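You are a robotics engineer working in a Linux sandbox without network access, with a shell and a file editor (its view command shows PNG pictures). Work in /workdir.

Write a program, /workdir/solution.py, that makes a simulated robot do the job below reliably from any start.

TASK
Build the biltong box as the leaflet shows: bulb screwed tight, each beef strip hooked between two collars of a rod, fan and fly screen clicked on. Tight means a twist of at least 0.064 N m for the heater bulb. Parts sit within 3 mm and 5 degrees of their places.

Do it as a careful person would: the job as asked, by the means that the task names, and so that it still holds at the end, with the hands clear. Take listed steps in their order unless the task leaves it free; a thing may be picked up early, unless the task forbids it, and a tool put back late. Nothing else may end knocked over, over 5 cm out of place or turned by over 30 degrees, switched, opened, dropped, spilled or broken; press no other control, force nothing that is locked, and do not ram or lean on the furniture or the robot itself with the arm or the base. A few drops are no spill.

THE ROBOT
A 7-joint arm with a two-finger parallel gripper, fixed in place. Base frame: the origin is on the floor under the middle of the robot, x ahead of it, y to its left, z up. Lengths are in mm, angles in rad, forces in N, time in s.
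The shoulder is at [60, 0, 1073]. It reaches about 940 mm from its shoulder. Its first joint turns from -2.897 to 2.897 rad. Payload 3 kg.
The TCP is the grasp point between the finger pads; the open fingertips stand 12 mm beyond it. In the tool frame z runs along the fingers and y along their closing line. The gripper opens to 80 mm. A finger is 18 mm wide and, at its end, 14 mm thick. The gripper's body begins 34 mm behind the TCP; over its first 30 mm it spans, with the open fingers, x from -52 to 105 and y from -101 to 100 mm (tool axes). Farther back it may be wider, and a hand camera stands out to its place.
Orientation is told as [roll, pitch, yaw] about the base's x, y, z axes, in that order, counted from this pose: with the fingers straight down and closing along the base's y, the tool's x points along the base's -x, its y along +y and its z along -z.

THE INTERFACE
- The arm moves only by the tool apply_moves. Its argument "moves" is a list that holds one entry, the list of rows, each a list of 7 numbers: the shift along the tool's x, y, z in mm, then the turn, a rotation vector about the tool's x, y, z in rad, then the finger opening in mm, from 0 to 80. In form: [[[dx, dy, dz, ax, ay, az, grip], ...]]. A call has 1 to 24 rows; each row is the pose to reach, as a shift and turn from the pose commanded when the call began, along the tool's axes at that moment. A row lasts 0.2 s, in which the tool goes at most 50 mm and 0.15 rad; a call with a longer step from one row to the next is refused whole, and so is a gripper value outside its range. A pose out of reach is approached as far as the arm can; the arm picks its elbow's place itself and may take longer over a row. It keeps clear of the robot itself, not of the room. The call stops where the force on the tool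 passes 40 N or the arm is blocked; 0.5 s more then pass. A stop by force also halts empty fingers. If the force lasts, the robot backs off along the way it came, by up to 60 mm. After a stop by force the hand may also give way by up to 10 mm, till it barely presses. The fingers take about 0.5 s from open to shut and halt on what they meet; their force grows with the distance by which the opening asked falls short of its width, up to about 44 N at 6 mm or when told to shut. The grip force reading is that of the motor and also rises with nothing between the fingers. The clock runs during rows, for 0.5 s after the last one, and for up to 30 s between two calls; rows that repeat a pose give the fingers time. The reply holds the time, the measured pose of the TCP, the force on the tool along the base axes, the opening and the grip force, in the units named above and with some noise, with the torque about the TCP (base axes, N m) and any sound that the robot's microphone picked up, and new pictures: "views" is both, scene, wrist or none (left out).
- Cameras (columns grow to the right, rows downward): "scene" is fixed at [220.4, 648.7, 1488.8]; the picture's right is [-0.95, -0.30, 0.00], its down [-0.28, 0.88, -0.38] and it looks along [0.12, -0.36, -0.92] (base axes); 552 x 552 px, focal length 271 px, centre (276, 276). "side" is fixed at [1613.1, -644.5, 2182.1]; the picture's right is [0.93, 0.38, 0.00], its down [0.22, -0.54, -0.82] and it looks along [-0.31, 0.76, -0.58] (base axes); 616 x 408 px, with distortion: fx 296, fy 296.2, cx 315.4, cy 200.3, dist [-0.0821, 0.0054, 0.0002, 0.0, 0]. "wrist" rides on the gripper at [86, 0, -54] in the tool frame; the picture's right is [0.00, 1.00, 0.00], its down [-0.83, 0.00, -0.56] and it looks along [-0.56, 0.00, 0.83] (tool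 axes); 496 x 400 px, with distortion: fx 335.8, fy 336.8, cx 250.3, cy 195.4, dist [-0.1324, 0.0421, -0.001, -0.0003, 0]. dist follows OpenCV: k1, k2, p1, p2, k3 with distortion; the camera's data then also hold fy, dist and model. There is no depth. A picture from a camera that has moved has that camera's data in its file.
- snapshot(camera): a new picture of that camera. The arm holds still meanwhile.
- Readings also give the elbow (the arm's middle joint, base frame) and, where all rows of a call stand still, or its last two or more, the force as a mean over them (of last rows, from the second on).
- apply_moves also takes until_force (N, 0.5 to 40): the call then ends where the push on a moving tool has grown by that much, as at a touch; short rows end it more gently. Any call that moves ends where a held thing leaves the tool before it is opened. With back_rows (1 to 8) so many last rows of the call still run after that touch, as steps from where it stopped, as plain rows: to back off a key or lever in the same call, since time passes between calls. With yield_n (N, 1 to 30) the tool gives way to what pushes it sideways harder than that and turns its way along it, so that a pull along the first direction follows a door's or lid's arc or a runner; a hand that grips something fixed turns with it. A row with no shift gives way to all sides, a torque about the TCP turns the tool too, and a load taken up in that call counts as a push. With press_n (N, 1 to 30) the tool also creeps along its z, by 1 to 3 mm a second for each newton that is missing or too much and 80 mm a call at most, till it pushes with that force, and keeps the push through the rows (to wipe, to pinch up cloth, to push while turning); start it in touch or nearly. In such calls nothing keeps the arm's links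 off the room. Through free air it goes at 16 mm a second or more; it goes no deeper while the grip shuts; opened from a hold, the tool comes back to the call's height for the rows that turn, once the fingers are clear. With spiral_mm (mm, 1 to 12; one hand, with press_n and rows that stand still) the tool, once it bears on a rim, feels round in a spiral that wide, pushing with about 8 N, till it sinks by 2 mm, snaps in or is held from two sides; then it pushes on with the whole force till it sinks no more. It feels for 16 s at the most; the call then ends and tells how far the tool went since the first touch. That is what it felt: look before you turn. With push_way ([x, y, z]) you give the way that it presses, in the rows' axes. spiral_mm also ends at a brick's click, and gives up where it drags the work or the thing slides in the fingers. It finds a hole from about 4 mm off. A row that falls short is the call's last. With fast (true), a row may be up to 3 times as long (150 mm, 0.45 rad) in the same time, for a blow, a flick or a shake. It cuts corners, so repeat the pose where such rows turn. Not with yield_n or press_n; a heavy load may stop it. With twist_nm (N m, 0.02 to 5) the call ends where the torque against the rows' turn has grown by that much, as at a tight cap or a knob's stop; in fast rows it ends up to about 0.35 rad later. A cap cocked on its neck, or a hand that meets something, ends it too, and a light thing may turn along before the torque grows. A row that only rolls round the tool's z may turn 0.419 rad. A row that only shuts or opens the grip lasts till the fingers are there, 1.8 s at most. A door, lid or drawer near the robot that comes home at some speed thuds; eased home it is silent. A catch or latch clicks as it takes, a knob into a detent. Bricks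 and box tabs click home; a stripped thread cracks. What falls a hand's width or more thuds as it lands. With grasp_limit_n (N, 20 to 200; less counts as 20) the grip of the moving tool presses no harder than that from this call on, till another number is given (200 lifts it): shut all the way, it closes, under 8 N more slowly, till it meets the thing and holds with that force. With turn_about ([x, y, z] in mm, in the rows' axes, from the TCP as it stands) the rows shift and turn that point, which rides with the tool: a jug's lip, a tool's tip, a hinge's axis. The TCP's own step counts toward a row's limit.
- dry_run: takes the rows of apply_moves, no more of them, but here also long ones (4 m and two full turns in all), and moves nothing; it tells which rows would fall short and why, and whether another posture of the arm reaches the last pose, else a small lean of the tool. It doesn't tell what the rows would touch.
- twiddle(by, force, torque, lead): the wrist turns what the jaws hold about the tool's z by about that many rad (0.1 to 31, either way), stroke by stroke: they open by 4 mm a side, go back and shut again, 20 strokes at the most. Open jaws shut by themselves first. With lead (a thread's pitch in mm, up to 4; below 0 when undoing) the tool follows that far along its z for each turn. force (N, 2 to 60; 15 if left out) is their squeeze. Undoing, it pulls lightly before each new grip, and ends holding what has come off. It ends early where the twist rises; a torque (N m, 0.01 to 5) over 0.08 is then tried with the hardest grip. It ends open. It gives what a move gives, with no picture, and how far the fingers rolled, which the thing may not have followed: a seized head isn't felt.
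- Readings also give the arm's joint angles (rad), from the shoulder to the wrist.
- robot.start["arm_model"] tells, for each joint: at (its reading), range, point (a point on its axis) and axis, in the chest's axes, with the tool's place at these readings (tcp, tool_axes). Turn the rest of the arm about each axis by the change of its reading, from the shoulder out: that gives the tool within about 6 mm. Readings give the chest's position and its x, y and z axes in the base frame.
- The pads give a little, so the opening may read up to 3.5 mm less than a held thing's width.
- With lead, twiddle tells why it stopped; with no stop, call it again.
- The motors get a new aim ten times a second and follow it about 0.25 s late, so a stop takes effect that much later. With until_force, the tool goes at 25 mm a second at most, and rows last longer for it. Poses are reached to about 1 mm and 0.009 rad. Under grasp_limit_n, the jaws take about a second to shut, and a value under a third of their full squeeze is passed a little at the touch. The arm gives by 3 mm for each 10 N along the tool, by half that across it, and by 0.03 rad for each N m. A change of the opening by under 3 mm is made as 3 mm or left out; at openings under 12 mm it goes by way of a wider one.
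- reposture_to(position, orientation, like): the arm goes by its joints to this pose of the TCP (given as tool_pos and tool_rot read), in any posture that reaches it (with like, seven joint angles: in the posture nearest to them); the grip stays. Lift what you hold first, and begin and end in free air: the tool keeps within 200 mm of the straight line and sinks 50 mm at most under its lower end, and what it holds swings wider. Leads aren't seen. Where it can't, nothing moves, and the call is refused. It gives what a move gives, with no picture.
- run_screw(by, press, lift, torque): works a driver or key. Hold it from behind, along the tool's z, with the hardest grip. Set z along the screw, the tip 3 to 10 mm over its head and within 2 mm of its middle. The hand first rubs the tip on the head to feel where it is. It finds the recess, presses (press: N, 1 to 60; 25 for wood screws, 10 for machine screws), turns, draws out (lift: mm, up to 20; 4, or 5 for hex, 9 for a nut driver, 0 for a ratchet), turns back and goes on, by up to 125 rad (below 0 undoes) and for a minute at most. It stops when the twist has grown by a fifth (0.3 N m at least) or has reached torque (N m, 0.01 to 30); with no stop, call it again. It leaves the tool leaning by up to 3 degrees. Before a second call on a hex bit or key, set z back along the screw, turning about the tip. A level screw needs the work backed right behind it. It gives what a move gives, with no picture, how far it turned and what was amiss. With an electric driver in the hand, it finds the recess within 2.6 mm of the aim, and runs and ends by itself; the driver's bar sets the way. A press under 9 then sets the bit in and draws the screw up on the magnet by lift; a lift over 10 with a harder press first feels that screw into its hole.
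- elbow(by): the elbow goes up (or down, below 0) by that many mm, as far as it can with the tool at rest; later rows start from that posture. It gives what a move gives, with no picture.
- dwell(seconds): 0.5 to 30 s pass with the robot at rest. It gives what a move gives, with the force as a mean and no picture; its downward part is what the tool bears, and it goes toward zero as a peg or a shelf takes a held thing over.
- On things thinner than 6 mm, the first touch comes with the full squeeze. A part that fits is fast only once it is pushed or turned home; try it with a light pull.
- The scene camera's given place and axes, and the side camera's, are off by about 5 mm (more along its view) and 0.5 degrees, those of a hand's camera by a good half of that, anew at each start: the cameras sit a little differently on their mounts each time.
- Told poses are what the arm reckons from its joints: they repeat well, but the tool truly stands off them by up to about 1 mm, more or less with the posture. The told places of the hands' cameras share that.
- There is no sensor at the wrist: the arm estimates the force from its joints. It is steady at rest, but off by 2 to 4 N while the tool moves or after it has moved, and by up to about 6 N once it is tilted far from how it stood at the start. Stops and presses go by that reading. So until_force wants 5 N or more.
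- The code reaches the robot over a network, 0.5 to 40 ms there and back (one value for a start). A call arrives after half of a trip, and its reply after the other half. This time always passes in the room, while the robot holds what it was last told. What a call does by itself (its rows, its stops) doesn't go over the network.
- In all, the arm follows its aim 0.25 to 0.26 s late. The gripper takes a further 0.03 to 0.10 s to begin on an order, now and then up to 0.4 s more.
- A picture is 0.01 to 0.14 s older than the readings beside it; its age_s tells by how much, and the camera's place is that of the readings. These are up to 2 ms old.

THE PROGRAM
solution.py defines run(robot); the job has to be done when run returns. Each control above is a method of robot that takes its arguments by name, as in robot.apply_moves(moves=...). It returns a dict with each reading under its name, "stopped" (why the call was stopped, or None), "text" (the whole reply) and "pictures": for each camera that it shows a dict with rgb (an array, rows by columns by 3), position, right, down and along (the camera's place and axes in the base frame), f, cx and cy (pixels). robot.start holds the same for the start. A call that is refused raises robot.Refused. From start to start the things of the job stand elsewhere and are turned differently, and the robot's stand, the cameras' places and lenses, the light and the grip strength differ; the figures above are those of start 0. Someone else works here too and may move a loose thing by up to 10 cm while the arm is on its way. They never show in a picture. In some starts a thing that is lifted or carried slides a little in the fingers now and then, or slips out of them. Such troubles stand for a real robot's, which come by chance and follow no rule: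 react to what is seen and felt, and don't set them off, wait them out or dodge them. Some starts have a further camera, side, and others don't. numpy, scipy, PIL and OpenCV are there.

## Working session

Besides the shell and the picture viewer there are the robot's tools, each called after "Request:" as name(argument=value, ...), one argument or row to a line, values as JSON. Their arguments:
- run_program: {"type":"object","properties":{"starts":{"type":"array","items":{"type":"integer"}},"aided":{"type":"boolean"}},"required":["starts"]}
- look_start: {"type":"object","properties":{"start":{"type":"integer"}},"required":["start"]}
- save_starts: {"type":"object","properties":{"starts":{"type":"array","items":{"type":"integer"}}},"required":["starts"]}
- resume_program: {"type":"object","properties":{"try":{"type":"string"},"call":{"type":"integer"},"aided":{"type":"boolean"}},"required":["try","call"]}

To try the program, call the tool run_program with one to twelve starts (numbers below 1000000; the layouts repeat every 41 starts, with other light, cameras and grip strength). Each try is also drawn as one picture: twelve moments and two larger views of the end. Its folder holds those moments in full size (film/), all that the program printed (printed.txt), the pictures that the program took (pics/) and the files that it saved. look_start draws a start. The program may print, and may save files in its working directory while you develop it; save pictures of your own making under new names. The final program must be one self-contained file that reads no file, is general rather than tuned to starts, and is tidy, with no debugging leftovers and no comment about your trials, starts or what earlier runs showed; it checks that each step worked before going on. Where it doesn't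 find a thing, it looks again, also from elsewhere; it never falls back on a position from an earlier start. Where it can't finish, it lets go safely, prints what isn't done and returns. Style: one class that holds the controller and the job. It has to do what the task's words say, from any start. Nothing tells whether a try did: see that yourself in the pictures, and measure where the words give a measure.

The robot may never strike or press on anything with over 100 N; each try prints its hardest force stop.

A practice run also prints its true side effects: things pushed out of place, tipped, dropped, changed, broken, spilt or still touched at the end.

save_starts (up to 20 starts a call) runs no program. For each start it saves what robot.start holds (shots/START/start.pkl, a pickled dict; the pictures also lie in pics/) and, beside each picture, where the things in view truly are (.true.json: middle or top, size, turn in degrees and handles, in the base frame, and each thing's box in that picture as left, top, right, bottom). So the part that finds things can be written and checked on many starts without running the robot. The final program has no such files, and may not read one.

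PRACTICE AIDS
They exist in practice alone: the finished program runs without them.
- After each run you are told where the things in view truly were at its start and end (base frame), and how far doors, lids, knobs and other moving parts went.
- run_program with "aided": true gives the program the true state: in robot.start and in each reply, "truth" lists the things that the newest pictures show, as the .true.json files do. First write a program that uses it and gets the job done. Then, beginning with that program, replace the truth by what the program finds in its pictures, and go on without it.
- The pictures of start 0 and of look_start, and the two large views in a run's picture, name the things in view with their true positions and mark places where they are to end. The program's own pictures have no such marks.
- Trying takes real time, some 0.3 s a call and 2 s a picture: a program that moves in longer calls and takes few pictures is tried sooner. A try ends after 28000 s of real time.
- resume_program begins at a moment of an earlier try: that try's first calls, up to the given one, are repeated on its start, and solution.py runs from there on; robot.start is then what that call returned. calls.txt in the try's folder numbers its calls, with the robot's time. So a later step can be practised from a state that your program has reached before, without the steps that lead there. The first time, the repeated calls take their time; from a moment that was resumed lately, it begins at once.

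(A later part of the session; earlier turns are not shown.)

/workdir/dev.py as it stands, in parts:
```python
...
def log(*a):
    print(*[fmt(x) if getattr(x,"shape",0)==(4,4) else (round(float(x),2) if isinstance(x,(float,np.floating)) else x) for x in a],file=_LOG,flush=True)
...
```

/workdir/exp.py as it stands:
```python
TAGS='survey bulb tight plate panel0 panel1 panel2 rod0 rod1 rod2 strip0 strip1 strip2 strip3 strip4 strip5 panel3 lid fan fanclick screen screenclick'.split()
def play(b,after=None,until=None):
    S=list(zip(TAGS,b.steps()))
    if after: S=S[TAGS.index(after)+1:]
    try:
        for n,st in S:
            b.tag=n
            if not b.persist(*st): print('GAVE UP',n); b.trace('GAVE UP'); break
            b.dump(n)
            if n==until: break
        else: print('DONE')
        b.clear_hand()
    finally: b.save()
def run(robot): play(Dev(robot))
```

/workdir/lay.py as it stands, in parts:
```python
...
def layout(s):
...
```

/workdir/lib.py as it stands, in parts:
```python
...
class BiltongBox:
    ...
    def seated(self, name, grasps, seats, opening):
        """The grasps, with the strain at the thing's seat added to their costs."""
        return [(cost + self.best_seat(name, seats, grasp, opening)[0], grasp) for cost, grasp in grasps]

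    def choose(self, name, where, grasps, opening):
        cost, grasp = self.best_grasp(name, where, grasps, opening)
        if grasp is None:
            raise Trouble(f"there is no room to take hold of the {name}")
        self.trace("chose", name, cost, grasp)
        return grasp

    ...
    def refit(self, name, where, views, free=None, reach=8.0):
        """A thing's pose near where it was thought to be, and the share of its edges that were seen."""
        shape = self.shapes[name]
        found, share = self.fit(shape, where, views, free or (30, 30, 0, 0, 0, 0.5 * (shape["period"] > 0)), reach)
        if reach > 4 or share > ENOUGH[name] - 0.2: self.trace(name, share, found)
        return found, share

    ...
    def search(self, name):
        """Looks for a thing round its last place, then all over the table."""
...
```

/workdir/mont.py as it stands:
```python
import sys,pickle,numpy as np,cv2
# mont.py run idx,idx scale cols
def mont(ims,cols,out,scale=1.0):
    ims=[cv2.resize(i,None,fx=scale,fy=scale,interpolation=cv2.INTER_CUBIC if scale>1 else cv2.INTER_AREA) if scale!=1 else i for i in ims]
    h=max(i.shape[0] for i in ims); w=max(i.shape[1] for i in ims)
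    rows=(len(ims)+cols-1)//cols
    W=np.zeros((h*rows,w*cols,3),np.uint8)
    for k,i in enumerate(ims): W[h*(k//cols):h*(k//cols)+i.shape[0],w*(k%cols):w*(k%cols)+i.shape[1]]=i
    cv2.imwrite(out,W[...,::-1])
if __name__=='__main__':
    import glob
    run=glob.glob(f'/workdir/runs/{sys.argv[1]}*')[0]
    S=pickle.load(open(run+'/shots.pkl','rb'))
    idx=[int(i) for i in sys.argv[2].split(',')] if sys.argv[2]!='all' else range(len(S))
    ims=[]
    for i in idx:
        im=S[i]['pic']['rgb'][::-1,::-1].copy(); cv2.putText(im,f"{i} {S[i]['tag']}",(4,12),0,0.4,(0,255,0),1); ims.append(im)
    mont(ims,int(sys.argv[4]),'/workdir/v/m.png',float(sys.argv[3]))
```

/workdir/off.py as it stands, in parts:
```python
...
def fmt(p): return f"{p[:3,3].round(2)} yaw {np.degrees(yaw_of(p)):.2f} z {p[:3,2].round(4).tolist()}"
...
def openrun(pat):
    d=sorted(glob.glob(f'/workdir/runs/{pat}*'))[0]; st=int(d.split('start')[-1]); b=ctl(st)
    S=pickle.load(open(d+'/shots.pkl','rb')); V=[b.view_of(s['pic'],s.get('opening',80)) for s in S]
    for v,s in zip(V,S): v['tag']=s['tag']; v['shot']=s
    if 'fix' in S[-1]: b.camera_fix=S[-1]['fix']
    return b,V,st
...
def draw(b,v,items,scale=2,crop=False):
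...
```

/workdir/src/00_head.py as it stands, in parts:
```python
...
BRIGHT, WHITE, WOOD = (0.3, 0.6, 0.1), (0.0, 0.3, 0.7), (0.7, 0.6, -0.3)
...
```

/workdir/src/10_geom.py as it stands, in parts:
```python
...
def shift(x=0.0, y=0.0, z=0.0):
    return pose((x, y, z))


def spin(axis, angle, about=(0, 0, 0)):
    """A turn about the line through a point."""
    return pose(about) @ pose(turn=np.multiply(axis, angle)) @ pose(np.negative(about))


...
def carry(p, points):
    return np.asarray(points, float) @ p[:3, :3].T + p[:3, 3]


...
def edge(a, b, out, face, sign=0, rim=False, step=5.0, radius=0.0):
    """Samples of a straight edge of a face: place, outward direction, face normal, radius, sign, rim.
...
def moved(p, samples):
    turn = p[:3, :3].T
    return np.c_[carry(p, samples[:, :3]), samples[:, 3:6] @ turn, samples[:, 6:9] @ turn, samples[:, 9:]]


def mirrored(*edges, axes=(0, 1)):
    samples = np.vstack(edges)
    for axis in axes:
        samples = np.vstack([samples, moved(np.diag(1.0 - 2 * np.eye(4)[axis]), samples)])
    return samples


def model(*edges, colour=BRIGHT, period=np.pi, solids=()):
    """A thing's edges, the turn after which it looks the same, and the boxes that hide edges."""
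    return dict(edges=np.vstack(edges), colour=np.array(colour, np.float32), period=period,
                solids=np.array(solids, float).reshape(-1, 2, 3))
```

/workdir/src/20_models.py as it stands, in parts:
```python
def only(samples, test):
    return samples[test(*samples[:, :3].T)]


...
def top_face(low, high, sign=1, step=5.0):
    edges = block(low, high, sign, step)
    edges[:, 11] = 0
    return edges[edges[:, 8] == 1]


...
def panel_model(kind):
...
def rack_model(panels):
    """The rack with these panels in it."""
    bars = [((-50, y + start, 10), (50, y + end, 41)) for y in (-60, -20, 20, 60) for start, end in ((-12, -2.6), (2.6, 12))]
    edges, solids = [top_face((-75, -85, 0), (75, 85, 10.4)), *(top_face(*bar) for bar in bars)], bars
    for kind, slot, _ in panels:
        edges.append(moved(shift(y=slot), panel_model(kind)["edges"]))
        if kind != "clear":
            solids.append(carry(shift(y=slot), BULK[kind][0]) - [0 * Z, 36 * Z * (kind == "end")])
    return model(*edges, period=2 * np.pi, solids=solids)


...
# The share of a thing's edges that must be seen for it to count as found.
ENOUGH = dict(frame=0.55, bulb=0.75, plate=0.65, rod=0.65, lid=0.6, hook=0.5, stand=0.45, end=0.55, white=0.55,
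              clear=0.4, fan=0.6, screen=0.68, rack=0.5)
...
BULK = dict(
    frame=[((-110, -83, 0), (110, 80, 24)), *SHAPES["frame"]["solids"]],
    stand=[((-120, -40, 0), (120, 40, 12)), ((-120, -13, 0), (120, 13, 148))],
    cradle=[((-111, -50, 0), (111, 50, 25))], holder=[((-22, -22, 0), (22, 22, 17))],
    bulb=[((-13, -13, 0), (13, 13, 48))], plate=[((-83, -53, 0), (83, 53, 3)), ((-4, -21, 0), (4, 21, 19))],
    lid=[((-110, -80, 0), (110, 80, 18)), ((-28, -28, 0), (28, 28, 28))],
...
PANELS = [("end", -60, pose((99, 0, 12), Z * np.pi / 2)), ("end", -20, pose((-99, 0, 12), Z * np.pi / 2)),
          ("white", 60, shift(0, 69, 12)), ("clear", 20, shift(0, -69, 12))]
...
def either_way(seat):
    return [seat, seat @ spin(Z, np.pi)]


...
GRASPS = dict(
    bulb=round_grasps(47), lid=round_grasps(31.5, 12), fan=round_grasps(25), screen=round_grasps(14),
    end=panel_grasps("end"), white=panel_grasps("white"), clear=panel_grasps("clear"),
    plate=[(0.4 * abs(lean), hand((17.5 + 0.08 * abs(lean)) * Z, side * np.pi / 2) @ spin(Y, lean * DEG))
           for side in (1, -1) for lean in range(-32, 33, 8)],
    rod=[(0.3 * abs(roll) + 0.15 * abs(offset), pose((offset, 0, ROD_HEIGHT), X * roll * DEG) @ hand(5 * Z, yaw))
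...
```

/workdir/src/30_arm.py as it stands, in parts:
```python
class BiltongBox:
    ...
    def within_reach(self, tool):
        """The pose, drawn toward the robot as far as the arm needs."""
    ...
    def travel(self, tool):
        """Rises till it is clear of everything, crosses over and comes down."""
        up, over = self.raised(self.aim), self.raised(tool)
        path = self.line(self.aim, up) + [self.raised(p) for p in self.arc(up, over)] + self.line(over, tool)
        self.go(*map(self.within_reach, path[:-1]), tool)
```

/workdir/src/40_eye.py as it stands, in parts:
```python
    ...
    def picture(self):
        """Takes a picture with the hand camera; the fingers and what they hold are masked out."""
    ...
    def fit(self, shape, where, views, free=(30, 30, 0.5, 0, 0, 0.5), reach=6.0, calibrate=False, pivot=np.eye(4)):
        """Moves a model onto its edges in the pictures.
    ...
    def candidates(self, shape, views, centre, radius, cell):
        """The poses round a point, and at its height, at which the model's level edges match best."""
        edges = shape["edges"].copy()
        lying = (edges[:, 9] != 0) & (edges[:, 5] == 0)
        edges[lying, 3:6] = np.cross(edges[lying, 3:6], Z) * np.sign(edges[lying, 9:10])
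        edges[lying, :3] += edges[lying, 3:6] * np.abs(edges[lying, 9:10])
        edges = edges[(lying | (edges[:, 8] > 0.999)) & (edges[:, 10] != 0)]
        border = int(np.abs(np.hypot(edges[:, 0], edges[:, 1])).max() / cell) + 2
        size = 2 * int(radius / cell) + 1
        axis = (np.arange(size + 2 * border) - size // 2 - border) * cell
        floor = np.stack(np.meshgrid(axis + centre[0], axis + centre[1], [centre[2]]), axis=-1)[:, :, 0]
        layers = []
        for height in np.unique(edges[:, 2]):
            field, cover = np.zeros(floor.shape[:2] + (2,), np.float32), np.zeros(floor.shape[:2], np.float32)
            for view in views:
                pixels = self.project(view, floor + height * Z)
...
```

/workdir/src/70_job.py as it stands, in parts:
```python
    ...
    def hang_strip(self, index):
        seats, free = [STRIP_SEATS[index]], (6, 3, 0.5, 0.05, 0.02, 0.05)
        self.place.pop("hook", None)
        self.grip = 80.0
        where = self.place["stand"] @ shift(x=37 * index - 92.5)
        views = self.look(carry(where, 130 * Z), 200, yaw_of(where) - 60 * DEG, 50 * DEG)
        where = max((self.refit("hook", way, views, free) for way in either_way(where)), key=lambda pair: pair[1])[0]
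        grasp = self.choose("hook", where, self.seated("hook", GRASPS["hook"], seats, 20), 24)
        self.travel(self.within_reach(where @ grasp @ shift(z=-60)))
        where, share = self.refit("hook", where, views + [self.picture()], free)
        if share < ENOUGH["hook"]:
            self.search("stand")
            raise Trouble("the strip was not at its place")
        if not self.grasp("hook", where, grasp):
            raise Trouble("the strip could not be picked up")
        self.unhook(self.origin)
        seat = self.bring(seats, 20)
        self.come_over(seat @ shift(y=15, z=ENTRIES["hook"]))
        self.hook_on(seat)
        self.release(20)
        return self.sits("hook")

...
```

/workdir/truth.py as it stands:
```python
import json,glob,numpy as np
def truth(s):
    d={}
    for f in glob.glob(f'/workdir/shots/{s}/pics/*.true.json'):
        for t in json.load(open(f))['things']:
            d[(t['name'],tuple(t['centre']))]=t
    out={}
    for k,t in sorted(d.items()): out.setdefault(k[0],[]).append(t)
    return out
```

```bash
cd /workdir && cat > t12.py <<'E'
from off import *
from lay import layout
ims=[]
for run in ['029_start1','029_start0']:
    b,V,st=openrun(run); k=[i for i,v in enumerate(V) if 'bulb' in v['shot']['place']][0]; F=V[k]['shot']['place']['frame']; b.table=740
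    R=layout(st)[1]['rack']; vs=V[:1]+V[k-5:k]; sh=b.shapes['rack']
    f,q=b.fit(sh,R,vs,(30,30,0,0,0,.5),5); print(fmt(R),fmt(f),q)
    for c in b.candidates(sh,vs,F[:3,3],480,2.5): print('   ',fmt(c))
    ims+=[draw(b,V[i],[(sh,f)],2,460) for i in (0,k-2,k-1)]
mont(ims,3,'v/m.png')
E
python3 t12.py
```

```text
[349.89 736.8  740.  ] yaw -27.00 z [0.0, 0.0, 1.0] [348.44 737.64 740.  ] yaw -27.43 z [0.0, 0.0, 1.0] 0.6301939058171745
    [142.77 631.93 738.98] yaw -47.99 z [0.0, 0.0, 1.0]
    [852.77 191.93 738.98] yaw -47.99 z [0.0, 0.0, 1.0]
    [190.27 576.93 738.98] yaw -47.99 z [0.0, 0.0, 1.0]
    [ -4.73 829.43 738.98] yaw 134.52 z [0.0, 0.0, 1.0]
    [485.27 519.43 738.98] yaw 46.71 z [0.0, 0.0, 1.0]
    [717.77  69.43 738.98] yaw -47.99 z [0.0, 0.0, 1.0]
    [427.77 509.43 738.98] yaw -47.99 z [0.0, 0.0, 1.0]
    [882.77 219.43 738.98] yaw -47.99 z [0.0, 0.0, 1.0]
[394.11 697.21 740.  ] yaw -39.00 z [0.0, 0.0, 1.0] [395.6  696.26 740.  ] yaw -39.66 z [0.0, 0.0, 1.0] 0.6015514809590973
    [391.46 692.75 739.82] yaw -38.65 z [0.0, 0.0, 1.0]
    [206.46 595.25 739.82] yaw 138.26 z [0.0, 0.0, 1.0]
    [548.96 155.25 739.82] yaw 136.39 z [0.0, 0.0, 1.0]
    [496.46 360.25 739.82] yaw 125.18 z [0.0, 0.0, 1.0]
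    [763.96 150.25 739.82] yaw 37.37 z [0.0, 0.0, 1.0]
    [493.96 482.75 739.82] yaw 24.29 z [0.0, 0.0, 1.0]
    [903.96 105.25 739.82] yaw 132.65 z [0.0, 0.0, 1.0]
    [886.46 127.75 739.82] yaw 130.78 z [0.0, 0.0, 1.0]
```

View /workdir/v/m.png

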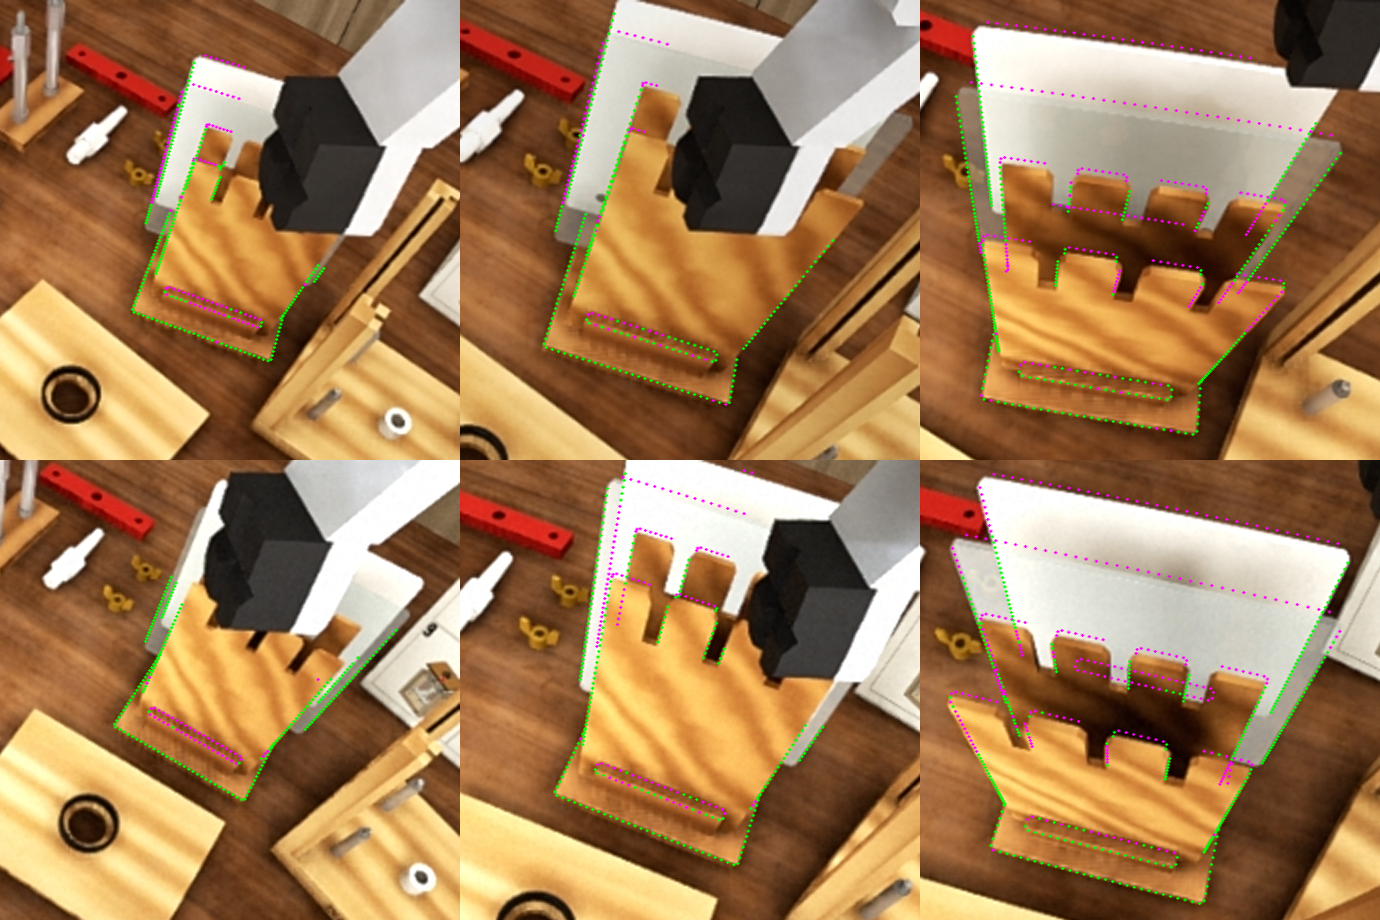

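```bash
cd /workdir && python3 - <<'E'
def sub(p,a,b):
    s=open(p).read(); assert a in s,(p,a); open(p,'w').write(s.replace(a,b))
sub('src/10_geom.py','''def model(*edges, colour=BRIGHT, period=np.pi, solids=()):
    """A thing's edges, the turn after which it looks the same, and the boxes that hide edges."""
    return dict(edges=np.vstack(edges), colour=np.array(colour, np.float32), period=period,
                solids=np.array(solids, float).reshape(-1, 2, 3))
''','''def plan_view(samples):
    """The samples of known sign that outline a thing from above."""
    samples = samples.copy()
    lying = (samples[:, 9] != 0) & (samples[:, 5] == 0)
    samples[lying, 3:6] = np.cross(samples[lying, 3:6], Z) * np.sign(samples[lying, 9:10])
    samples[lying, :3] += samples[lying, 3:6] * np.abs(samples[lying, 9:10])
    return samples[(lying | (samples[:, 8] > 0.999)) & (samples[:, 10] != 0)]


def model(*edges, colour=BRIGHT, period=np.pi, solids=()):
    """A thing's edges, those to search by, the turn after which it looks the same, and the boxes that hide edges."""
    edges = np.vstack(edges)
    return dict(edges=edges, key=plan_view(edges), colour=np.array(colour, np.float32), period=period,
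                solids=np.array(solids, float).reshape(-1, 2, 3))
''')
sub('src/40_eye.py','''        edges = shape["edges"].copy()
        lying = (edges[:, 9] != 0) & (edges[:, 5] == 0)
        edges[lying, 3:6] = np.cross(edges[lying, 3:6], Z) * np.sign(edges[lying, 9:10])
        edges[lying, :3] += edges[lying, 3:6] * np.abs(edges[lying, 9:10])
        edges = edges[(lying | (edges[:, 8] > 0.999)) & (edges[:, 10] != 0)]
''','''        edges = shape["key"]
''')
sub('src/40_eye.py',"model's level edges match best","model's key edges match best")
sub('src/20_models.py','''    edges, solids = [top_face((-75, -85, 0), (75, 85, 10.4)), *(top_face(*bar) for bar in bars)], bars
    for kind, slot, _ in panels:
        edges.append(moved(shift(y=slot), panel_model(kind)["edges"]))
        if kind != "clear":
            solids.append(carry(shift(y=slot), BULK[kind][0]) - [0 * Z, 36 * Z * (kind == "end")])
    return model(*edges, period=2 * np.pi, solids=solids)
''','''    key = np.vstack([top_face((-75, -85, 0), (75, 85, 10.4)), *(top_face(*bar) for bar in bars)])
    edges, solids = [key], bars
    for kind, slot, _ in panels:
        edges.append(moved(shift(y=slot) @ spin(X, 0.014), panel_model(kind)["edges"]))
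        if kind != "clear":
            solids.append(carry(shift(y=slot), BULK[kind][0]) - [0 * Z, 36 * Z * (kind == "end")])
            key = only(key, lambda x, y, z: (y < slot + 50 * (z < 12)) | (z > 50))
        if kind == "white":
            sides = [edge((94.5, slot - 2, z), (94.5, slot - 1, z), X, Z, 1, step=0.2) for z in (110, 145, 180, 205)]
            key = np.vstack([key, mirrored(*sides, edge((0, slot, 212), (90, slot, 212), Y, Z, 1), axes=(0,))])
    return dict(model(*edges, period=2 * np.pi, solids=solids), key=key)
''')
sub('src/70_job.py','''        where = max((self.refit("hook", way, views, free) for way in either_way(where)), key=lambda pair: pair[1])[0]
        grasp = self.choose("hook", where, self.seated("hook", GRASPS["hook"], seats, 20), 24)
        self.travel(self.within_reach(where @ grasp @ shift(z=-60)))
        where, share = self.refit("hook", where, views + [self.picture()], free)
        if share < ENOUGH["hook"]:
''','''        for first in (True, False):
            where, share = max((self.refit("hook", way, views, free) for way in either_way(where)),
                               key=lambda pair: pair[1])
            grasp = self.choose("hook", where, grasps, 24)
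            self.travel(self.within_reach(where @ grasp @ shift(z=-60)))
            if first:
                views.append(self.picture())
        if share < ENOUGH["hook"]:
''')
sub('src/70_job.py','''        self.place.pop("hook", None)
''','''        grasps = self.seated("hook", GRASPS["hook"], seats, 20)
        self.place.pop("hook", None)
''')
sub('src/20_models.py','hook=0.5, stand','hook=0.6, stand')
E
./build.sh exp.py; cat > t11.py <<'E'
from off import *
import time
for run in ['029_start0','029_start1','029_start2','029_start3']:
    b,V,st=openrun(run); k=[i for i,v in enumerate(V) if 'bulb' in v['shot']['place']][0]; F=V[k]['shot']['place']['frame']
    vs=V[:1]+V[k-5:k]; sh=b.shapes['rack']
    print(run,[round(b.fit(sh,c,vs,(30,30,0,0,0,.5),4)[1],2).item() for c in b.candidates(sh,vs,F[:3,3],480,2.5)])
b,V,st=openrun('027'); R=V[24]['shot']['place']['rack']; sh=rack_model(PANELS[3:])
for vs in (V[24:25],V[25:26]): print([round(b.fit(sh,c,vs,(30,30,0,0,0,.5),4)[1],2).item() for c in b.candidates(sh,vs,R[:3,3],170,2.5)])
E
python3 t11.py
```

```text
029_start0 [0.71, 0.14, 0.11, 0.15, 0.15, 0.21, 0.22, 0.2]
029_start1 [0.69, 0.23, 0.09, 0.16, 0.08, 0.1, 0.23, 0.07]
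029_start2 [0.64, 0.18, 0.06, 0.16, 0.06, 0.17, 0.16, 0.16]
029_start3 [0.61, 0.09, 0.08, 0.11, 0.07, 0.19, 0.07, 0.09]
[0.75, 0.56, 0.54, 0.6, 0.47, 0.42, 0.57, 0.58]
[0.85, 0.74, 0.64, 0.56, 0.62, 0.59, 0.56, 0.52]
```

```bash
cd /workdir && cat > S <<'E'
#!/usr/bin/env python3
# S run [start,..] : one line per step
import sys,glob,re
for d in sorted(glob.glob(f'/workdir/runs/{sys.argv[1]}*'),key=lambda d:int(d.split('start')[-1])):
    if len(sys.argv)>2 and d.split('start')[-1] not in sys.argv[2].split(','): continue
    print('==',d.split('/')[-1]); out=[]
    for l in open(d+'/log.txt'):
        m=re.match(r'\[(\d+) p(-?\d+)\] (.*)',l)
        if not m: continue
        t=m[3]; w=t.split()
        v=re.search(r'\[([^\]]*)\]',t); v=[float(x) for x in v[1].split()] if v and re.fullmatch(r'[-\d. e+]*',v[1]) else None
        if w[0]=='DUMP': print(' ',w[1]+'@'+m[1],' '.join(out)); out=[]
        elif w[0]=='chose': out.append(f'c{float(w[2]):.0f}')
        elif w[0]=='took': out.append('g'+re.search(r'op \S+ (\d+)',t)[1])
        elif w[0]=='sits': out.append(f'sits{w[2]}({",".join(f"{x:.0f}" for x in v)})p{m[2]}')
        elif w[0] in('seat','mouth'): out.append(f'{w[0]}{float(w[2]):.1f}')
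        elif w[0] in('bottom','down','hung','touch'): out.append(f'{w[0]}{float(w[1]):.1f}')
        elif w[0]=='pushed': out.append(f'pushed{float(w[1]):.1f}/{v[2]:.0f}N')
        elif w[0]=='held':
            if abs(float(w[4]))>1.6 or abs(float(w[5]))>2.3 or float(w[3])<0.4: out.append(f'HELD({w[2]},{w[3]},{w[4]},{w[5]})p{m[2]}')
        elif w[0]=='shove':
            if v and any(v) or 'yaw' not in t or abs(float(re.search(r'yaw (\S+)',t)[1]))>1: out.append('SHOVE '+w[1]+' '+w[2]+str(v)+(re.search(r'yaw (\S+)',t) or [0,''])[1])
        elif w[0]=='tw':
            if 'stopped' in t: out.append('tw'+re.search(r'rolled: (\S+)',t)[1])
        elif w[0] in('missed','TROUBLE','GAVE','NOTE','unhook','hook') and not (w[0]=='hook' and w[1]!='on'): out.append(f'<{m[1]} p{m[2]} '+t[:95].strip()+'>')
        elif w[0]=='calibrated': out.append('cal'+w[1])
        elif w[0]=='red': out.append('red'+str(v))
    if out: print('  ...',' '.join(out))
E
chmod +x S
```

```text
(no output)
```

Request:
run_program(
  starts=[0,1,2,3],
  aided=true,
)

```text
start 0: the program ran to its end; ended at 1206 s after 646 calls; force stops 0; side effects: none; picture: runs/030_start0/film.png
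truly, at the start (base frame, mm): biltong box frame middle [539.0, 481.0, 852.0], turned -59.0 degrees; drip plate middle [641.0, 292.0, 749.0], turned 42.0 degrees; notched end panel middle [356.0, 651.0, 852.0], turned -39.0 degrees; notched end panel middle [381.0, 682.0, 852.0], turned -39.0 degrees; clear front panel middle [406.0, 713.0, 852.0], turned -39.0 degrees; white back panel middle [432.0, 744.0, 852.0], turned -39.0 degrees; hanging rod middle [383.0, 316.0, 758.0], turned -54.0 degrees; hanging rod middle [412.0, 338.0, 758.0], turned -54.0 degrees; hanging rod middle [441.0, 359.0, 758.0], turned -54.0 degrees; hooked beef strip middle [702.0, 161.0, 828.0], turned 39.0 degrees; hooked beef strip middle [731.0, 184.0, 828.0], turned 39.0 degrees; hooked beef strip middle [760.0, 208.0, 828.0], turned 39.0 degrees; hooked beef strip middle [789.0, 231.0, 828.0], turned 39.0 degrees; hooked beef strip middle [818.0, 254.0, 828.0], turned 39.0 degrees; hooked beef strip middle [846.0, 277.0, 828.0], turned 39.0 degrees; biltong box lid middle [235.0, 572.0, 754.0], turned -40.0 degrees
truly, at the end (base frame, mm): biltong box frame middle [540.0, 481.0, 852.0], turned -59.0 degrees; drip plate middle [541.0, 482.0, 823.0], turned 121.0 degrees; notched end panel middle [591.0, 396.0, 864.0], turned -149.0 degrees; notched end panel middle [490.0, 567.0, 864.0], turned -149.0 degrees; clear front panel middle [481.0, 447.0, 864.0], turned -59.0 degrees; white back panel middle [601.0, 517.0, 864.0], turned -59.0 degrees; hanging rod middle [572.0, 499.0, 932.0], turned -59.0 degrees; hanging rod middle [541.0, 481.0, 932.0], turned 121.0 degrees; hanging rod middle [510.0, 463.0, 932.0], turned 121.0 degrees; hooked beef strip middle [594.0, 463.0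, 895.0], turned 121.0 degrees; hooked beef strip middle [550.0, 536.0, 895.0], turned 121.0 degrees; hooked beef strip middle [562.0, 445.0, 895.0], turned 121.0 degrees; hooked beef strip middle [519.0, 518.0, 895.0], turned 121.0 degrees; hooked beef strip middle [532.0, 426.0, 895.0], turned 121.0 degrees; hooked beef strip middle [488.0, 500.0, 895.0], turned 121.0 degrees; biltong box lid middle [541.0, 482.0, 971.0], turned -60.0 degrees
DONE

start 1: the program ran to its end; ended at 562 s after 254 calls; force stops 0; side effects: none; picture: runs/030_start1/film.png
truly, at the start (base frame, mm): biltong box frame middle [475.0, 541.0, 852.0], turned -44.0 degrees; drip plate middle [611.0, 326.0, 749.0], turned -109.0 degrees; notched end panel middle [322.0, 684.0, 852.0], turned -27.0 degrees; notched end panel middle [340.0, 719.0, 852.0], turned -27.0 degrees; clear front panel middle [359.0, 755.0, 852.0], turned -27.0 degrees; white back panel middle [377.0, 790.0, 852.0], turned -27.0 degrees; hanging rod middle [354.0, 350.0, 758.0], turned -30.0 degrees; hanging rod middle [372.0, 381.0, 758.0], turned -30.0 degrees; hanging rod middle [389.0, 413.0, 758.0], turned -30.0 degrees; hooked beef strip middle [659.0, 154.0, 828.0], turned 45.0 degrees; hooked beef strip middle [686.0, 180.0, 828.0], turned 45.0 degrees; hooked beef strip middle [712.0, 206.0, 828.0], turned 45.0 degrees; hooked beef strip middle [738.0, 232.0, 828.0], turned 45.0 degrees; hooked beef strip middle [764.0, 258.0, 828.0], turned 45.0 degrees; hooked beef strip middle [791.0, 284.0, 828.0], turned 45.0 degrees; biltong box lid middle [168.0, 604.0, 754.0], turned -49.0 degrees
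truly, at the end (base frame, mm): biltong box frame middle [474.0, 541.0, 852.0], turned -44.0 degrees; notched end panel middle [545.0, 473.0, 864.0], turned -134.0 degrees; notched end panel middle [404.0, 612.0, 864.0], turned -134.0 degrees; clear front panel middle [359.0, 755.0, 852.0], turned -27.0 degrees; white back panel middle [377.0, 790.0, 852.0], turned -27.0 degrees; hanging rod middle [354.0, 350.0, 758.0], turned -30.0 degrees; hanging rod middle [372.0, 381.0, 758.0], turned -30.0 degrees; hanging rod middle [389.0, 413.0, 758.0], turned -30.0 degrees; hooked beef strip middle [659.0, 154.0, 828.0], turned 45.0 degrees; hooked beef strip middle [686.0, 180.0, 828.0], turned 45.0 degrees; hooked beef strip middle [712.0, 206.0, 828.0], turned 45.0 degrees; hooked beef strip middle [738.0, 232.0, 828.0], turned 45.0 degrees; hooked beef strip middle [764.0, 258.0, 828.0], turned 45.0 degrees; hooked beef strip middle [791.0, 284.0, 828.0], turned 45.0 degrees; biltong box lid middle [168.0, 604.0, 754.0], turned -49.0 degrees; small round fan middle [514.0, 155.0, 755.0], turned -13.0 degrees
the back panel: there is no room to take hold of the white
the back panel: there is no room to take hold of the white
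the back panel: there is no room to take hold of the white
the back panel: there is no room to take hold of the white
the back panel: there is no room to take hold of the white
GAVE UP panel2

start 2: the program ran to its end; ended at 1083 s after 599 calls; force stops 0; side effects: none; picture: runs/030_start2/film.png
truly, at the start (base frame, mm): biltong box frame middle [381.0, 466.0, 852.0], turned -45.0 degrees; drip plate middle [535.0, 310.0, 749.0], turned 47.0 degrees; notched end panel middle [190.0, 677.0, 852.0], turned -56.0 degrees; notched end panel middle [223.0, 699.0, 852.0], turned -56.0 degrees; clear front panel middle [256.0, 722.0, 852.0], turned -56.0 degrees; white back panel middle [290.0, 744.0, 852.0], turned -56.0 degrees; hanging rod middle [234.0, 287.0, 758.0], turned -41.0 degrees; hanging rod middle [257.0, 315.0, 758.0], turned -41.0 degrees; hanging rod middle [281.0, 342.0, 758.0], turned -41.0 degrees; hooked beef strip middle [570.0, 156.0, 828.0], turned 40.0 degrees; hooked beef strip middle [598.0, 180.0, 828.0], turned 40.0 degrees; hooked beef strip middle [626.0, 204.0, 828.0], turned 40.0 degrees; hooked beef strip middle [655.0, 227.0, 828.0], turned 40.0 degrees; hooked beef strip middle [683.0, 251.0, 828.0], turned 40.0 degrees; hooked beef strip middle [711.0, 275.0, 828.0], turned 40.0 degrees; biltong box lid middle [67.0, 535.0, 754.0], turned 136.0 degrees
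truly, at the end (base frame, mm): biltong box frame middle [381.0, 467.0, 852.0], turned -45.0 degrees; notched end panel middle [452.0, 398.0, 864.0], turned -135.0 degrees; notched end panel middle [312.0, 538.0, 864.0], turned -135.0 degrees; clear front panel middle [333.0, 419.0, 864.0], turned -45.0 degrees; white back panel middle [431.0, 517.0, 864.0], turned -45.0 degrees; biltong box lid middle [382.0, 468.0, 971.0], turned 135.0 degrees; small round fan middle [382.0, 468.0, 989.0], turned -2.0 degrees; teal fly screen middle [382.0, 468.0, 1000.0], turned 103.0 degrees; biltong box leaflet middle [604.0, 596.0, 873.0], turned -46.0 degrees; rod rest middle [259.0, 316.0, 750.0], turned -41.0 degrees; panel rack middle [242.0, 712.0, 761.0], turned -56.0 degrees
DONE

start 3: the program ran to its end; ended at 1084 s after 597 calls; force stops 0; side effects: none; picture: runs/030_start3/film.png
truly, at the start (base frame, mm): biltong box frame middle [470.0, 454.0, 852.0], turned 140.0 degrees; drip plate middle [674.0, 324.0, 749.0], turned 45.0 degrees; notched end panel middle [299.0, 647.0, 852.0], turned -57.0 degrees; notched end panel middle [333.0, 669.0, 852.0], turned -57.0 degrees; clear front panel middle [366.0, 691.0, 852.0], turned -57.0 degrees; white back panel middle [400.0, 713.0, 852.0], turned -57.0 degrees; hanging rod middle [317.0, 315.0, 758.0], turned -53.0 degrees; hanging rod middle [346.0, 337.0, 758.0], turned -53.0 degrees; hanging rod middle [375.0, 359.0, 758.0], turned -53.0 degrees; hooked beef strip middle [638.0, 113.0, 828.0], turned 47.0 degrees; hooked beef strip middle [663.0, 140.0, 828.0], turned 47.0 degrees; hooked beef strip middle [689.0, 167.0, 828.0], turned 47.0 degrees; hooked beef strip middle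 [714.0, 194.0, 828.0], turned 47.0 degrees; hooked beef strip middle [740.0, 221.0, 828.0], turned 47.0 degrees; hooked beef strip middle [765.0, 248.0, 828.0], turned 47.0 degrees; biltong box lid middle [137.0, 552.0, 754.0], turned 150.0 degrees
truly, at the end (base frame, mm): biltong box frame middle [470.0, 454.0, 852.0], turned 140.0 degrees; notched end panel middle [392.0, 516.0, 864.0], turned -130.0 degrees; clear front panel middle [512.0, 506.0, 864.0], turned 140.0 degrees; biltong box lid middle [469.0, 451.0, 971.0], turned 140.0 degrees; small round fan middle [469.0, 451.0, 989.0], turned -9.0 degrees; teal fly screen middle [469.0, 451.0, 1000.0], turned -133.0 degrees; rod rest middle [314.0, 310.0, 750.0], turned -69.0 degrees; biltong box leaflet middle [777.0, 537.0, 873.0], turned -47.0 degrees; panel rack middle [351.0, 681.0, 761.0], turned -57.0 degrees
DONE
```

```bash
cd /workdir; ./S 030
```

```text
== 030_start0
  survey@57 cal0.88 red[0.27, 0.62]
  bulb@80 c1 g17 seat-0.4 sits0.95(0,0,-0)p22
  tight@149 tw0.175 tw0.035 tw0.035 sits0.95(-0,-0,-0)p24
  plate@185 c18 g43 seat0.2 g44 seat-0.2 sits0.88(-0,0,0)p30
  panel0@222 c2 SHOVE rack 37.82[0.0, -21.0, 0.0]-8.00 g44 mouth0.4 mouth0.4 mouth0.6 mouth0.6 bottom0.3 sits0.47(0,0,-0)p34
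  panel1@246 c2 g44 bottom0.3 sits0.53(0,-0,-1)p38
  panel2@271 c12 g43 bottom-0.0 sits0.61(-0,0,1)p42
  rod0@293 c2 g44 SHOVE cradle 26.58[-0.0, 21.0, 0.0]8.00 seat-0.1 sits0.83(0,1,-0)p46
  rod1@315 c2 g44 seat-0.1 sits0.76(0,-0,-2)p50
  rod2@337 c5 g44 HELD(0.52,0.53,3.13,2.55)p52 seat-3.5 sits0.65(0,-1,-2)p54
  strip0@367 c21 c21 g44 hung-0.1 sits0.47(-0,1,-0)p59
  strip1@397 c21 c21 g43 HELD(0.43,0.46,2.37,-1.91)p62 hung-2.6 sits0.6(0,0,-0)p64
  strip2@427 c3 c3 g44 hung-0.1 sits0.41(-0,1,0)p69
  strip3@457 c2 c2 g43 hung0.4 sits0.7(0,1,-0)p74
  strip4@487 c7 c7 g44 HELD(0.48,0.49,2.88,-3.01)p77 hung-3.2 sits0.58(-1,1,-0)p79
  strip5@517 c19 c19 g44 hung0.1 sits0.7(-0,1,0)p84
  panel3@541 c4 g44 bottom0.3 sits0.7(0,-0,-0)p88
  lid@573 c1 <549 p90 missed lid stopped in row 13: the force on the tool changed by as much as was asked; the comman> c1 c1 g43 seat1.0 sits0.74(1,-0,-1)p95
  fan@593 c1 g44 seat1.5 sits0.78(0,0,1)p99
  fanclick@610 touch1.6 <609 p100 NOTE None heard: snap> pushed0.4/20N
  screen@630 c0 g44 seat1.7 sits0.92(-1,0,1)p104
  screenclick@645 touch1.0 <644 p105 NOTE None heard: snap> pushed-0.3/13N
== 030_start1
  survey@42 cal0.88 red[0.28, 0.64]
  bulb@65 c0 g16 seat-0.2 sits1.0(0,0,-1)p17
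  tight@134 tw0.314 tw0.0 tw0.0 sits0.97(-0,0,-1)p19
  plate@170 c8 g44 seat0.1 g43 seat-0.8 sits0.85(0,-0,0)p25
  panel0@194 c2 SHOVE rack infNone g44 bottom0.3 sits0.53(0,-0,-0)p29
  panel1@218 c3 SHOVE rack infNone g43 bottom-0.5 sits0.57(0,-0,-1)p33
  ... <224 p35 TROUBLE the back panel there is no room to take hold of the white> <231 p37 TROUBLE the back panel there is no room to take hold of the white> <238 p39 TROUBLE the back panel there is no room to take hold of the white> <245 p41 TROUBLE the back panel there is no room to take hold of the white> <252 p43 TROUBLE the back panel there is no room to take hold of the white> <253 p43 GAVE UP>
== 030_start2
  survey@42 cal0.86 red[0.24, 0.61]
  bulb@65 c0 g19 HELD(0.24,0.96,4.62,0.06)p16 seat-1.3 sits0.92(-0,-0,-1)p17
  tight@134 tw0.175 tw0.035 tw0.035 sits0.97(-0,0,-1)p19
  plate@173 c14 g25 seat-0.1 g24 seat6.9 seat-0.9 sits0.87(0,-0,0)p25
  panel0@197 c1 g24 bottom0.3 sits0.51(0,-0,-0)p29
  panel1@221 c2 g25 bottom0.3 sits0.58(0,-0,-0)p33
  panel2@245 c3 g24 bottom3.6 sits0.45(0,0,0)p37
  rod0@265 c2 g24 seat-1.0 sits0.78(0,-1,-2)p41
  rod1@285 c2 g24 seat-0.1 sits0.77(0,-1,-1)p45
  rod2@305 c9 g24 seat-0.3 sits0.67(0,-0,-1)p49
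  strip0@335 c22 c22 g25 hung0.3 sits0.52(-0,1,0)p54
  strip1@365 c21 c21 g24 hung0.7 sits0.67(-1,1,0)p59
  strip2@395 c3 c3 g25 hung0.3 sits0.57(-1,1,0)p64
  strip3@425 c2 c2 g25 hung0.3 sits0.69(-1,1,0)p69
  strip4@455 c3 c3 g25 hung0.1 sits0.59(-0,0,0)p74
  strip5@485 c2 c2 g25 hung0.1 sits0.73(-0,1,0)p79
  panel3@509 c3 g24 bottom-0.3 sits0.66(0,0,0)p83
  lid@529 c1 g25 seat0.9 sits0.74(-0,-0,0)p87
  fan@549 c1 g25 seat1.2 sits0.74(0,-0,1)p91
  fanclick@563 touch2.0 <562 p92 NOTE None heard: snap> pushed0.7/18N
  screen@583 c12 g24 HELD(0.84,0.84,2.02,-0.33)p94 seat0.2 sits0.9(-1,-0,2)p96
  screenclick@598 touch1.8 <597 p97 NOTE None heard: snap> pushed0.4/20N
== 030_start3
  survey@42 cal0.83 red[0.62, 0.25]
  bulb@65 c1 g17 seat-0.3 sits0.95(-0,-0,-0)p17
  tight@134 tw0.314 tw0.035 tw0.035 sits0.95(-0,-0,-0)p19
  plate@155 c8 g30 seat-0.5 sits0.72(0,-0,1)p23
  panel0@179 c2 g30 bottom0.2 sits0.53(-0,-0,0)p27
  panel1@203 c2 g30 bottom0.1 sits0.52(1,-0,-0)p31
  panel2@228 c4 g30 bottom-0.0 sits0.75(-0,-0,1)p35
  rod0@251 c2 g29 SHOVE cradle 37.86[-0.0, 42.0, 0.0]-16.00 seat0.0 sits0.79(-0,0,-2)p39
  rod1@273 c2 g30 seat0.1 sits0.83(-0,0,-2)p43
  rod2@295 c7 g30 seat0.1 sits0.72(0,-0,-1)p47
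  strip0@324 c22 c22 g30 hung-0.2 sits0.59(-0,1,1)p52
  strip1@353 c22 c22 g29 hung-0.5 sits0.56(-1,1,0)p57
  strip2@382 c3 c3 g30 hung-0.1 sits0.44(-1,1,1)p62
  strip3@411 c3 c3 g30 hung-0.2 sits0.55(-1,1,1)p67
  strip4@440 c3 c3 g30 hung-0.3 sits0.36(-1,0,-0)p72
  strip5@469 c3 c3 g29 hung-0.2 sits0.61(-1,1,0)p77
  panel3@494 c4 g30 bottom0.2 sits0.74(-0,-0,0)p81
  lid@514 c1 g29 seat1.3 sits0.72(-0,-1,-0)p85
  fan@534 c1 g30 seat1.5 sits0.72(1,-0,0)p89
  fanclick@550 touch1.6 <549 p90 NOTE None heard: snap> pushed0.4/18N
  screen@579 c1 g30 HELD(0.84,0.84,1.62,0.66)p92 seat6.5 seat3.3 sits0.9(-1,-1,1)p96
  screenclick@596 touch0.9 <595 p97 NOTE None heard: snap> pushed-0.4/21N
```

```bash
cd /workdir && awk '/DUMP survey/{exit} {print}' runs/030_start0/log.txt | cut -c1-110 | tail -16; awk '/DUMP plate/{f=1} /DUMP panel0/{exit} f{print}' runs/030_start0/log.txt | cut -c1-170; awk '/DUMP fanclick/{f=1} f{print}' runs/030_start3/log.txt | cut -c1-170; python3 - <<'E'
from off import *
ims=[]
for run,idx in (('030_start0',(52,62,77,33)),('030_start3',(91,92,94,95))):
    b,V,st=openrun(run)
    for i in idx: ims.append(draw(b,V[i],[],1.0))
mont(ims,4,'v/m.png')
E
```

```text
[42 p12] rod 0.6 [382.45 314.86 739.97] yaw 126.61 z [0.0, 0.0, 1.0]
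[42 p12] rod 0.52 [411.59 335.99 739.97] yaw 126.41 z [0.0, 0.0, 1.0]
[42 p12] rod 0.6 [442.34 357.84 739.97] yaw 126.03 z [0.0, 0.0, 1.0]
[42 p12] stand 0.56 [773.43 214.51 739.97] yaw 38.40 z [0.0, 0.0, 1.0]
[42 p12] stand 0.3 [389.51 370.18 739.97] yaw 126.21 z [0.0, 0.0, 1.0]
[42 p12] lid 0.79 [236.4  571.32 739.97] yaw 139.49 z [0.0, 0.0, 1.0]
[42 p12] fan 0.88 [538.73 123.92 739.97] yaw 0.00 z [0.0, 0.0, 1.0]
[42 p12] fan 0.48 [613.76  72.87 739.97] yaw 0.00 z [0.0, 0.0, 1.0]
[42 p12] screen 0.86 [619.35  69.01 739.97] yaw 0.00 z [0.0, 0.0, 1.0]
[42 p12] screen 0.48 [541.65 123.17 739.97] yaw 0.00 z [0.0, 0.0, 1.0]
[42 p12] screen 0.9 [618.92  68.94 739.97] yaw 0.00 z [0.0, 0.0, 1.0]
[57 p17] rod 0.74 [383.68 315.63 740.  ] yaw 126.03 z [0.0, 0.0, 1.0]
[57 p17] rod 0.68 [413.17 336.86 740.  ] yaw 126.14 z [0.0, 0.0, 1.0]
[57 p17] rod 0.71 [442.62 358.03 740.  ] yaw 126.04 z [0.0, 0.0, 1.0]
[57 p17] rod 0.47 [452.08 345.08 740.  ] yaw 125.94 z [0.0, 0.0, 1.0]
[57 p17] rod 0.46 [433.04 371.   740.  ] yaw 126.12 z [0.0, 0.0, 1.0]
[185 p30] DUMP plate
[191 p32] rack 0.66 [395.66 697.05 739.97] yaw -40.00 z [0.0, 0.0, 1.0]
[191 p32] end 0.86 [357.3  651.39 739.97] yaw -39.81 z [-0.0099, -0.0119, 0.9999]
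[191 p32] end 0.86 [357.17 651.25 739.96] yaw -39.80 z [-0.0093, -0.0112, 0.9999]
[191 p32] end 0.86 [357.4  651.49 739.98] yaw -39.81 z [-0.0104, -0.0124, 0.9999]
[191 p32] chose end 2.12 [  0.   0. 203.] yaw -0.00 z [0.0, 0.0, -1.0]
[191 p32] shove rack 37.82 [  0. -21.   0.] yaw -8.00 z [0.0, 0.0, 1.0]
[195 p32] took end z 203.3 F [1.  1.1 1.5] T [-0.01  0.12  0.29] op 3.7 44.0  
[196 p32] shoved z 203.4 F [ 0.7  0.8 -0.9] T [-0.26  0.23  0.31] op 3.7 44.2  
[200 p33] TRUE end [0.86 0.21 0.85]
[200 p33] frame 0.84 [541.74 481.   739.97] yaw -59.57 z [0.0, 0.0, 1.0]
[203 p33] mouth 0 0.38 z 415.7 F [0.3 1.8 0.5] T [-0.11  0.04  0.16] op 3.7 44.0 stopped in row 7: the force on the 
[206 p33] mouth 1 0.38 z 415.7 F [ 0.5  1.2 -0.1] T [0.03 0.07 0.1 ] op 3.7 43.8 stopped in row 4: the force on the 
[209 p33] mouth 2 0.58 z 415.9 F [ 1.2 -1.4  0.8] T [0.28 0.24 0.09] op 3.7 43.5 stopped in row 4: the force on the 
[212 p33] mouth 3 0.58 z 415.9 F [-0.9  0.2  0.5] T [ 0.13 -0.2   0.05] op 3.7 44.1 stopped in row 4: the force on the 
[217 p33] bottom 0.28 z 215.6 F [0.4 0.2 2. ] T [0.18 0.3  0.08] op 3.7 43.9 stopped in row 9: the force on the 
[222 p34] sits end 0.47 [ 0.16  0.   -0.08] yaw -0.29 z [0.0031, -0.0, 1.0]
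[550 p90] DUMP fanclick
[550 p90] chose screen 1.03 [ 0.  0. 14.] yaw -135.00 z [0.0, 0.0, -1.0]
[553 p91] screen 0.92 [554.66  51.21 740.26] yaw 0.00 z [0.0, 0.0, 1.0]
[556 p91] took screen z 14.1 F [-0.4 -0.6 -0.6] T [0.11 0.   0.03] op 54.2 30.0  
[560 p92] held screen 0.84 0.84 1.62 0.66
[560 p92] lid 0.58 [469.17 452.96 956.26] yaw 139.67 z [0.0, 0.0, 1.0]
[563 p93] held screen 0.8 0.8 -0.02 0.68
[563 p93] lid 0.69 [469.36 453.34 956.26] yaw 139.31 z [0.0, 0.0, 1.0]
[566 p94] held screen 0.84 0.84 0.15 0.27
[566 p94] lid 0.69 [469.36 452.83 956.26] yaw 139.47 z [0.0, 0.0, 1.0]
[569 p95] held screen 0.84 0.84 0.23 0.1
[571 p95] seat 0 6.48 z 276.2 F [ 0.  -0.8 -0.6] T [ 0.12 -0.01  0.11] op 54.2 29.9 stopped in row 6: the force on the 
[574 p95] seat 1 3.28 z 273.0 F [ 0.2 -0.5  1.2] T [0.03 0.16 0.12] op 54.2 30.3 stopped in row 4: the force on the 
[579 p96] sits screen 0.9 [-1.46 -0.88  0.67] yaw 0.04 z [0.0, -0.0016, 1.0]
[579 p96] DUMP screen
[582 p97] lid 0.6 [469.01 451.42 956.26] yaw 139.84 z [0.0, 0.0, 1.0]
[584 p97] touch 0.94 z 280.2 F [-0.6 -0.3 -0.3] T [ 0.17  0.   -0.05] op 37.4 0.0 stopped in row 10: the force on th 
[595 p97] NOTE None heard: snap
[595 p97] pushed -0.36 z 278.9 F [-3.6 -5.  20.8] T [0.13 0.12 0.06] op 37.4 0.0  heard: snap
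[596 p97] DUMP screenclick
```

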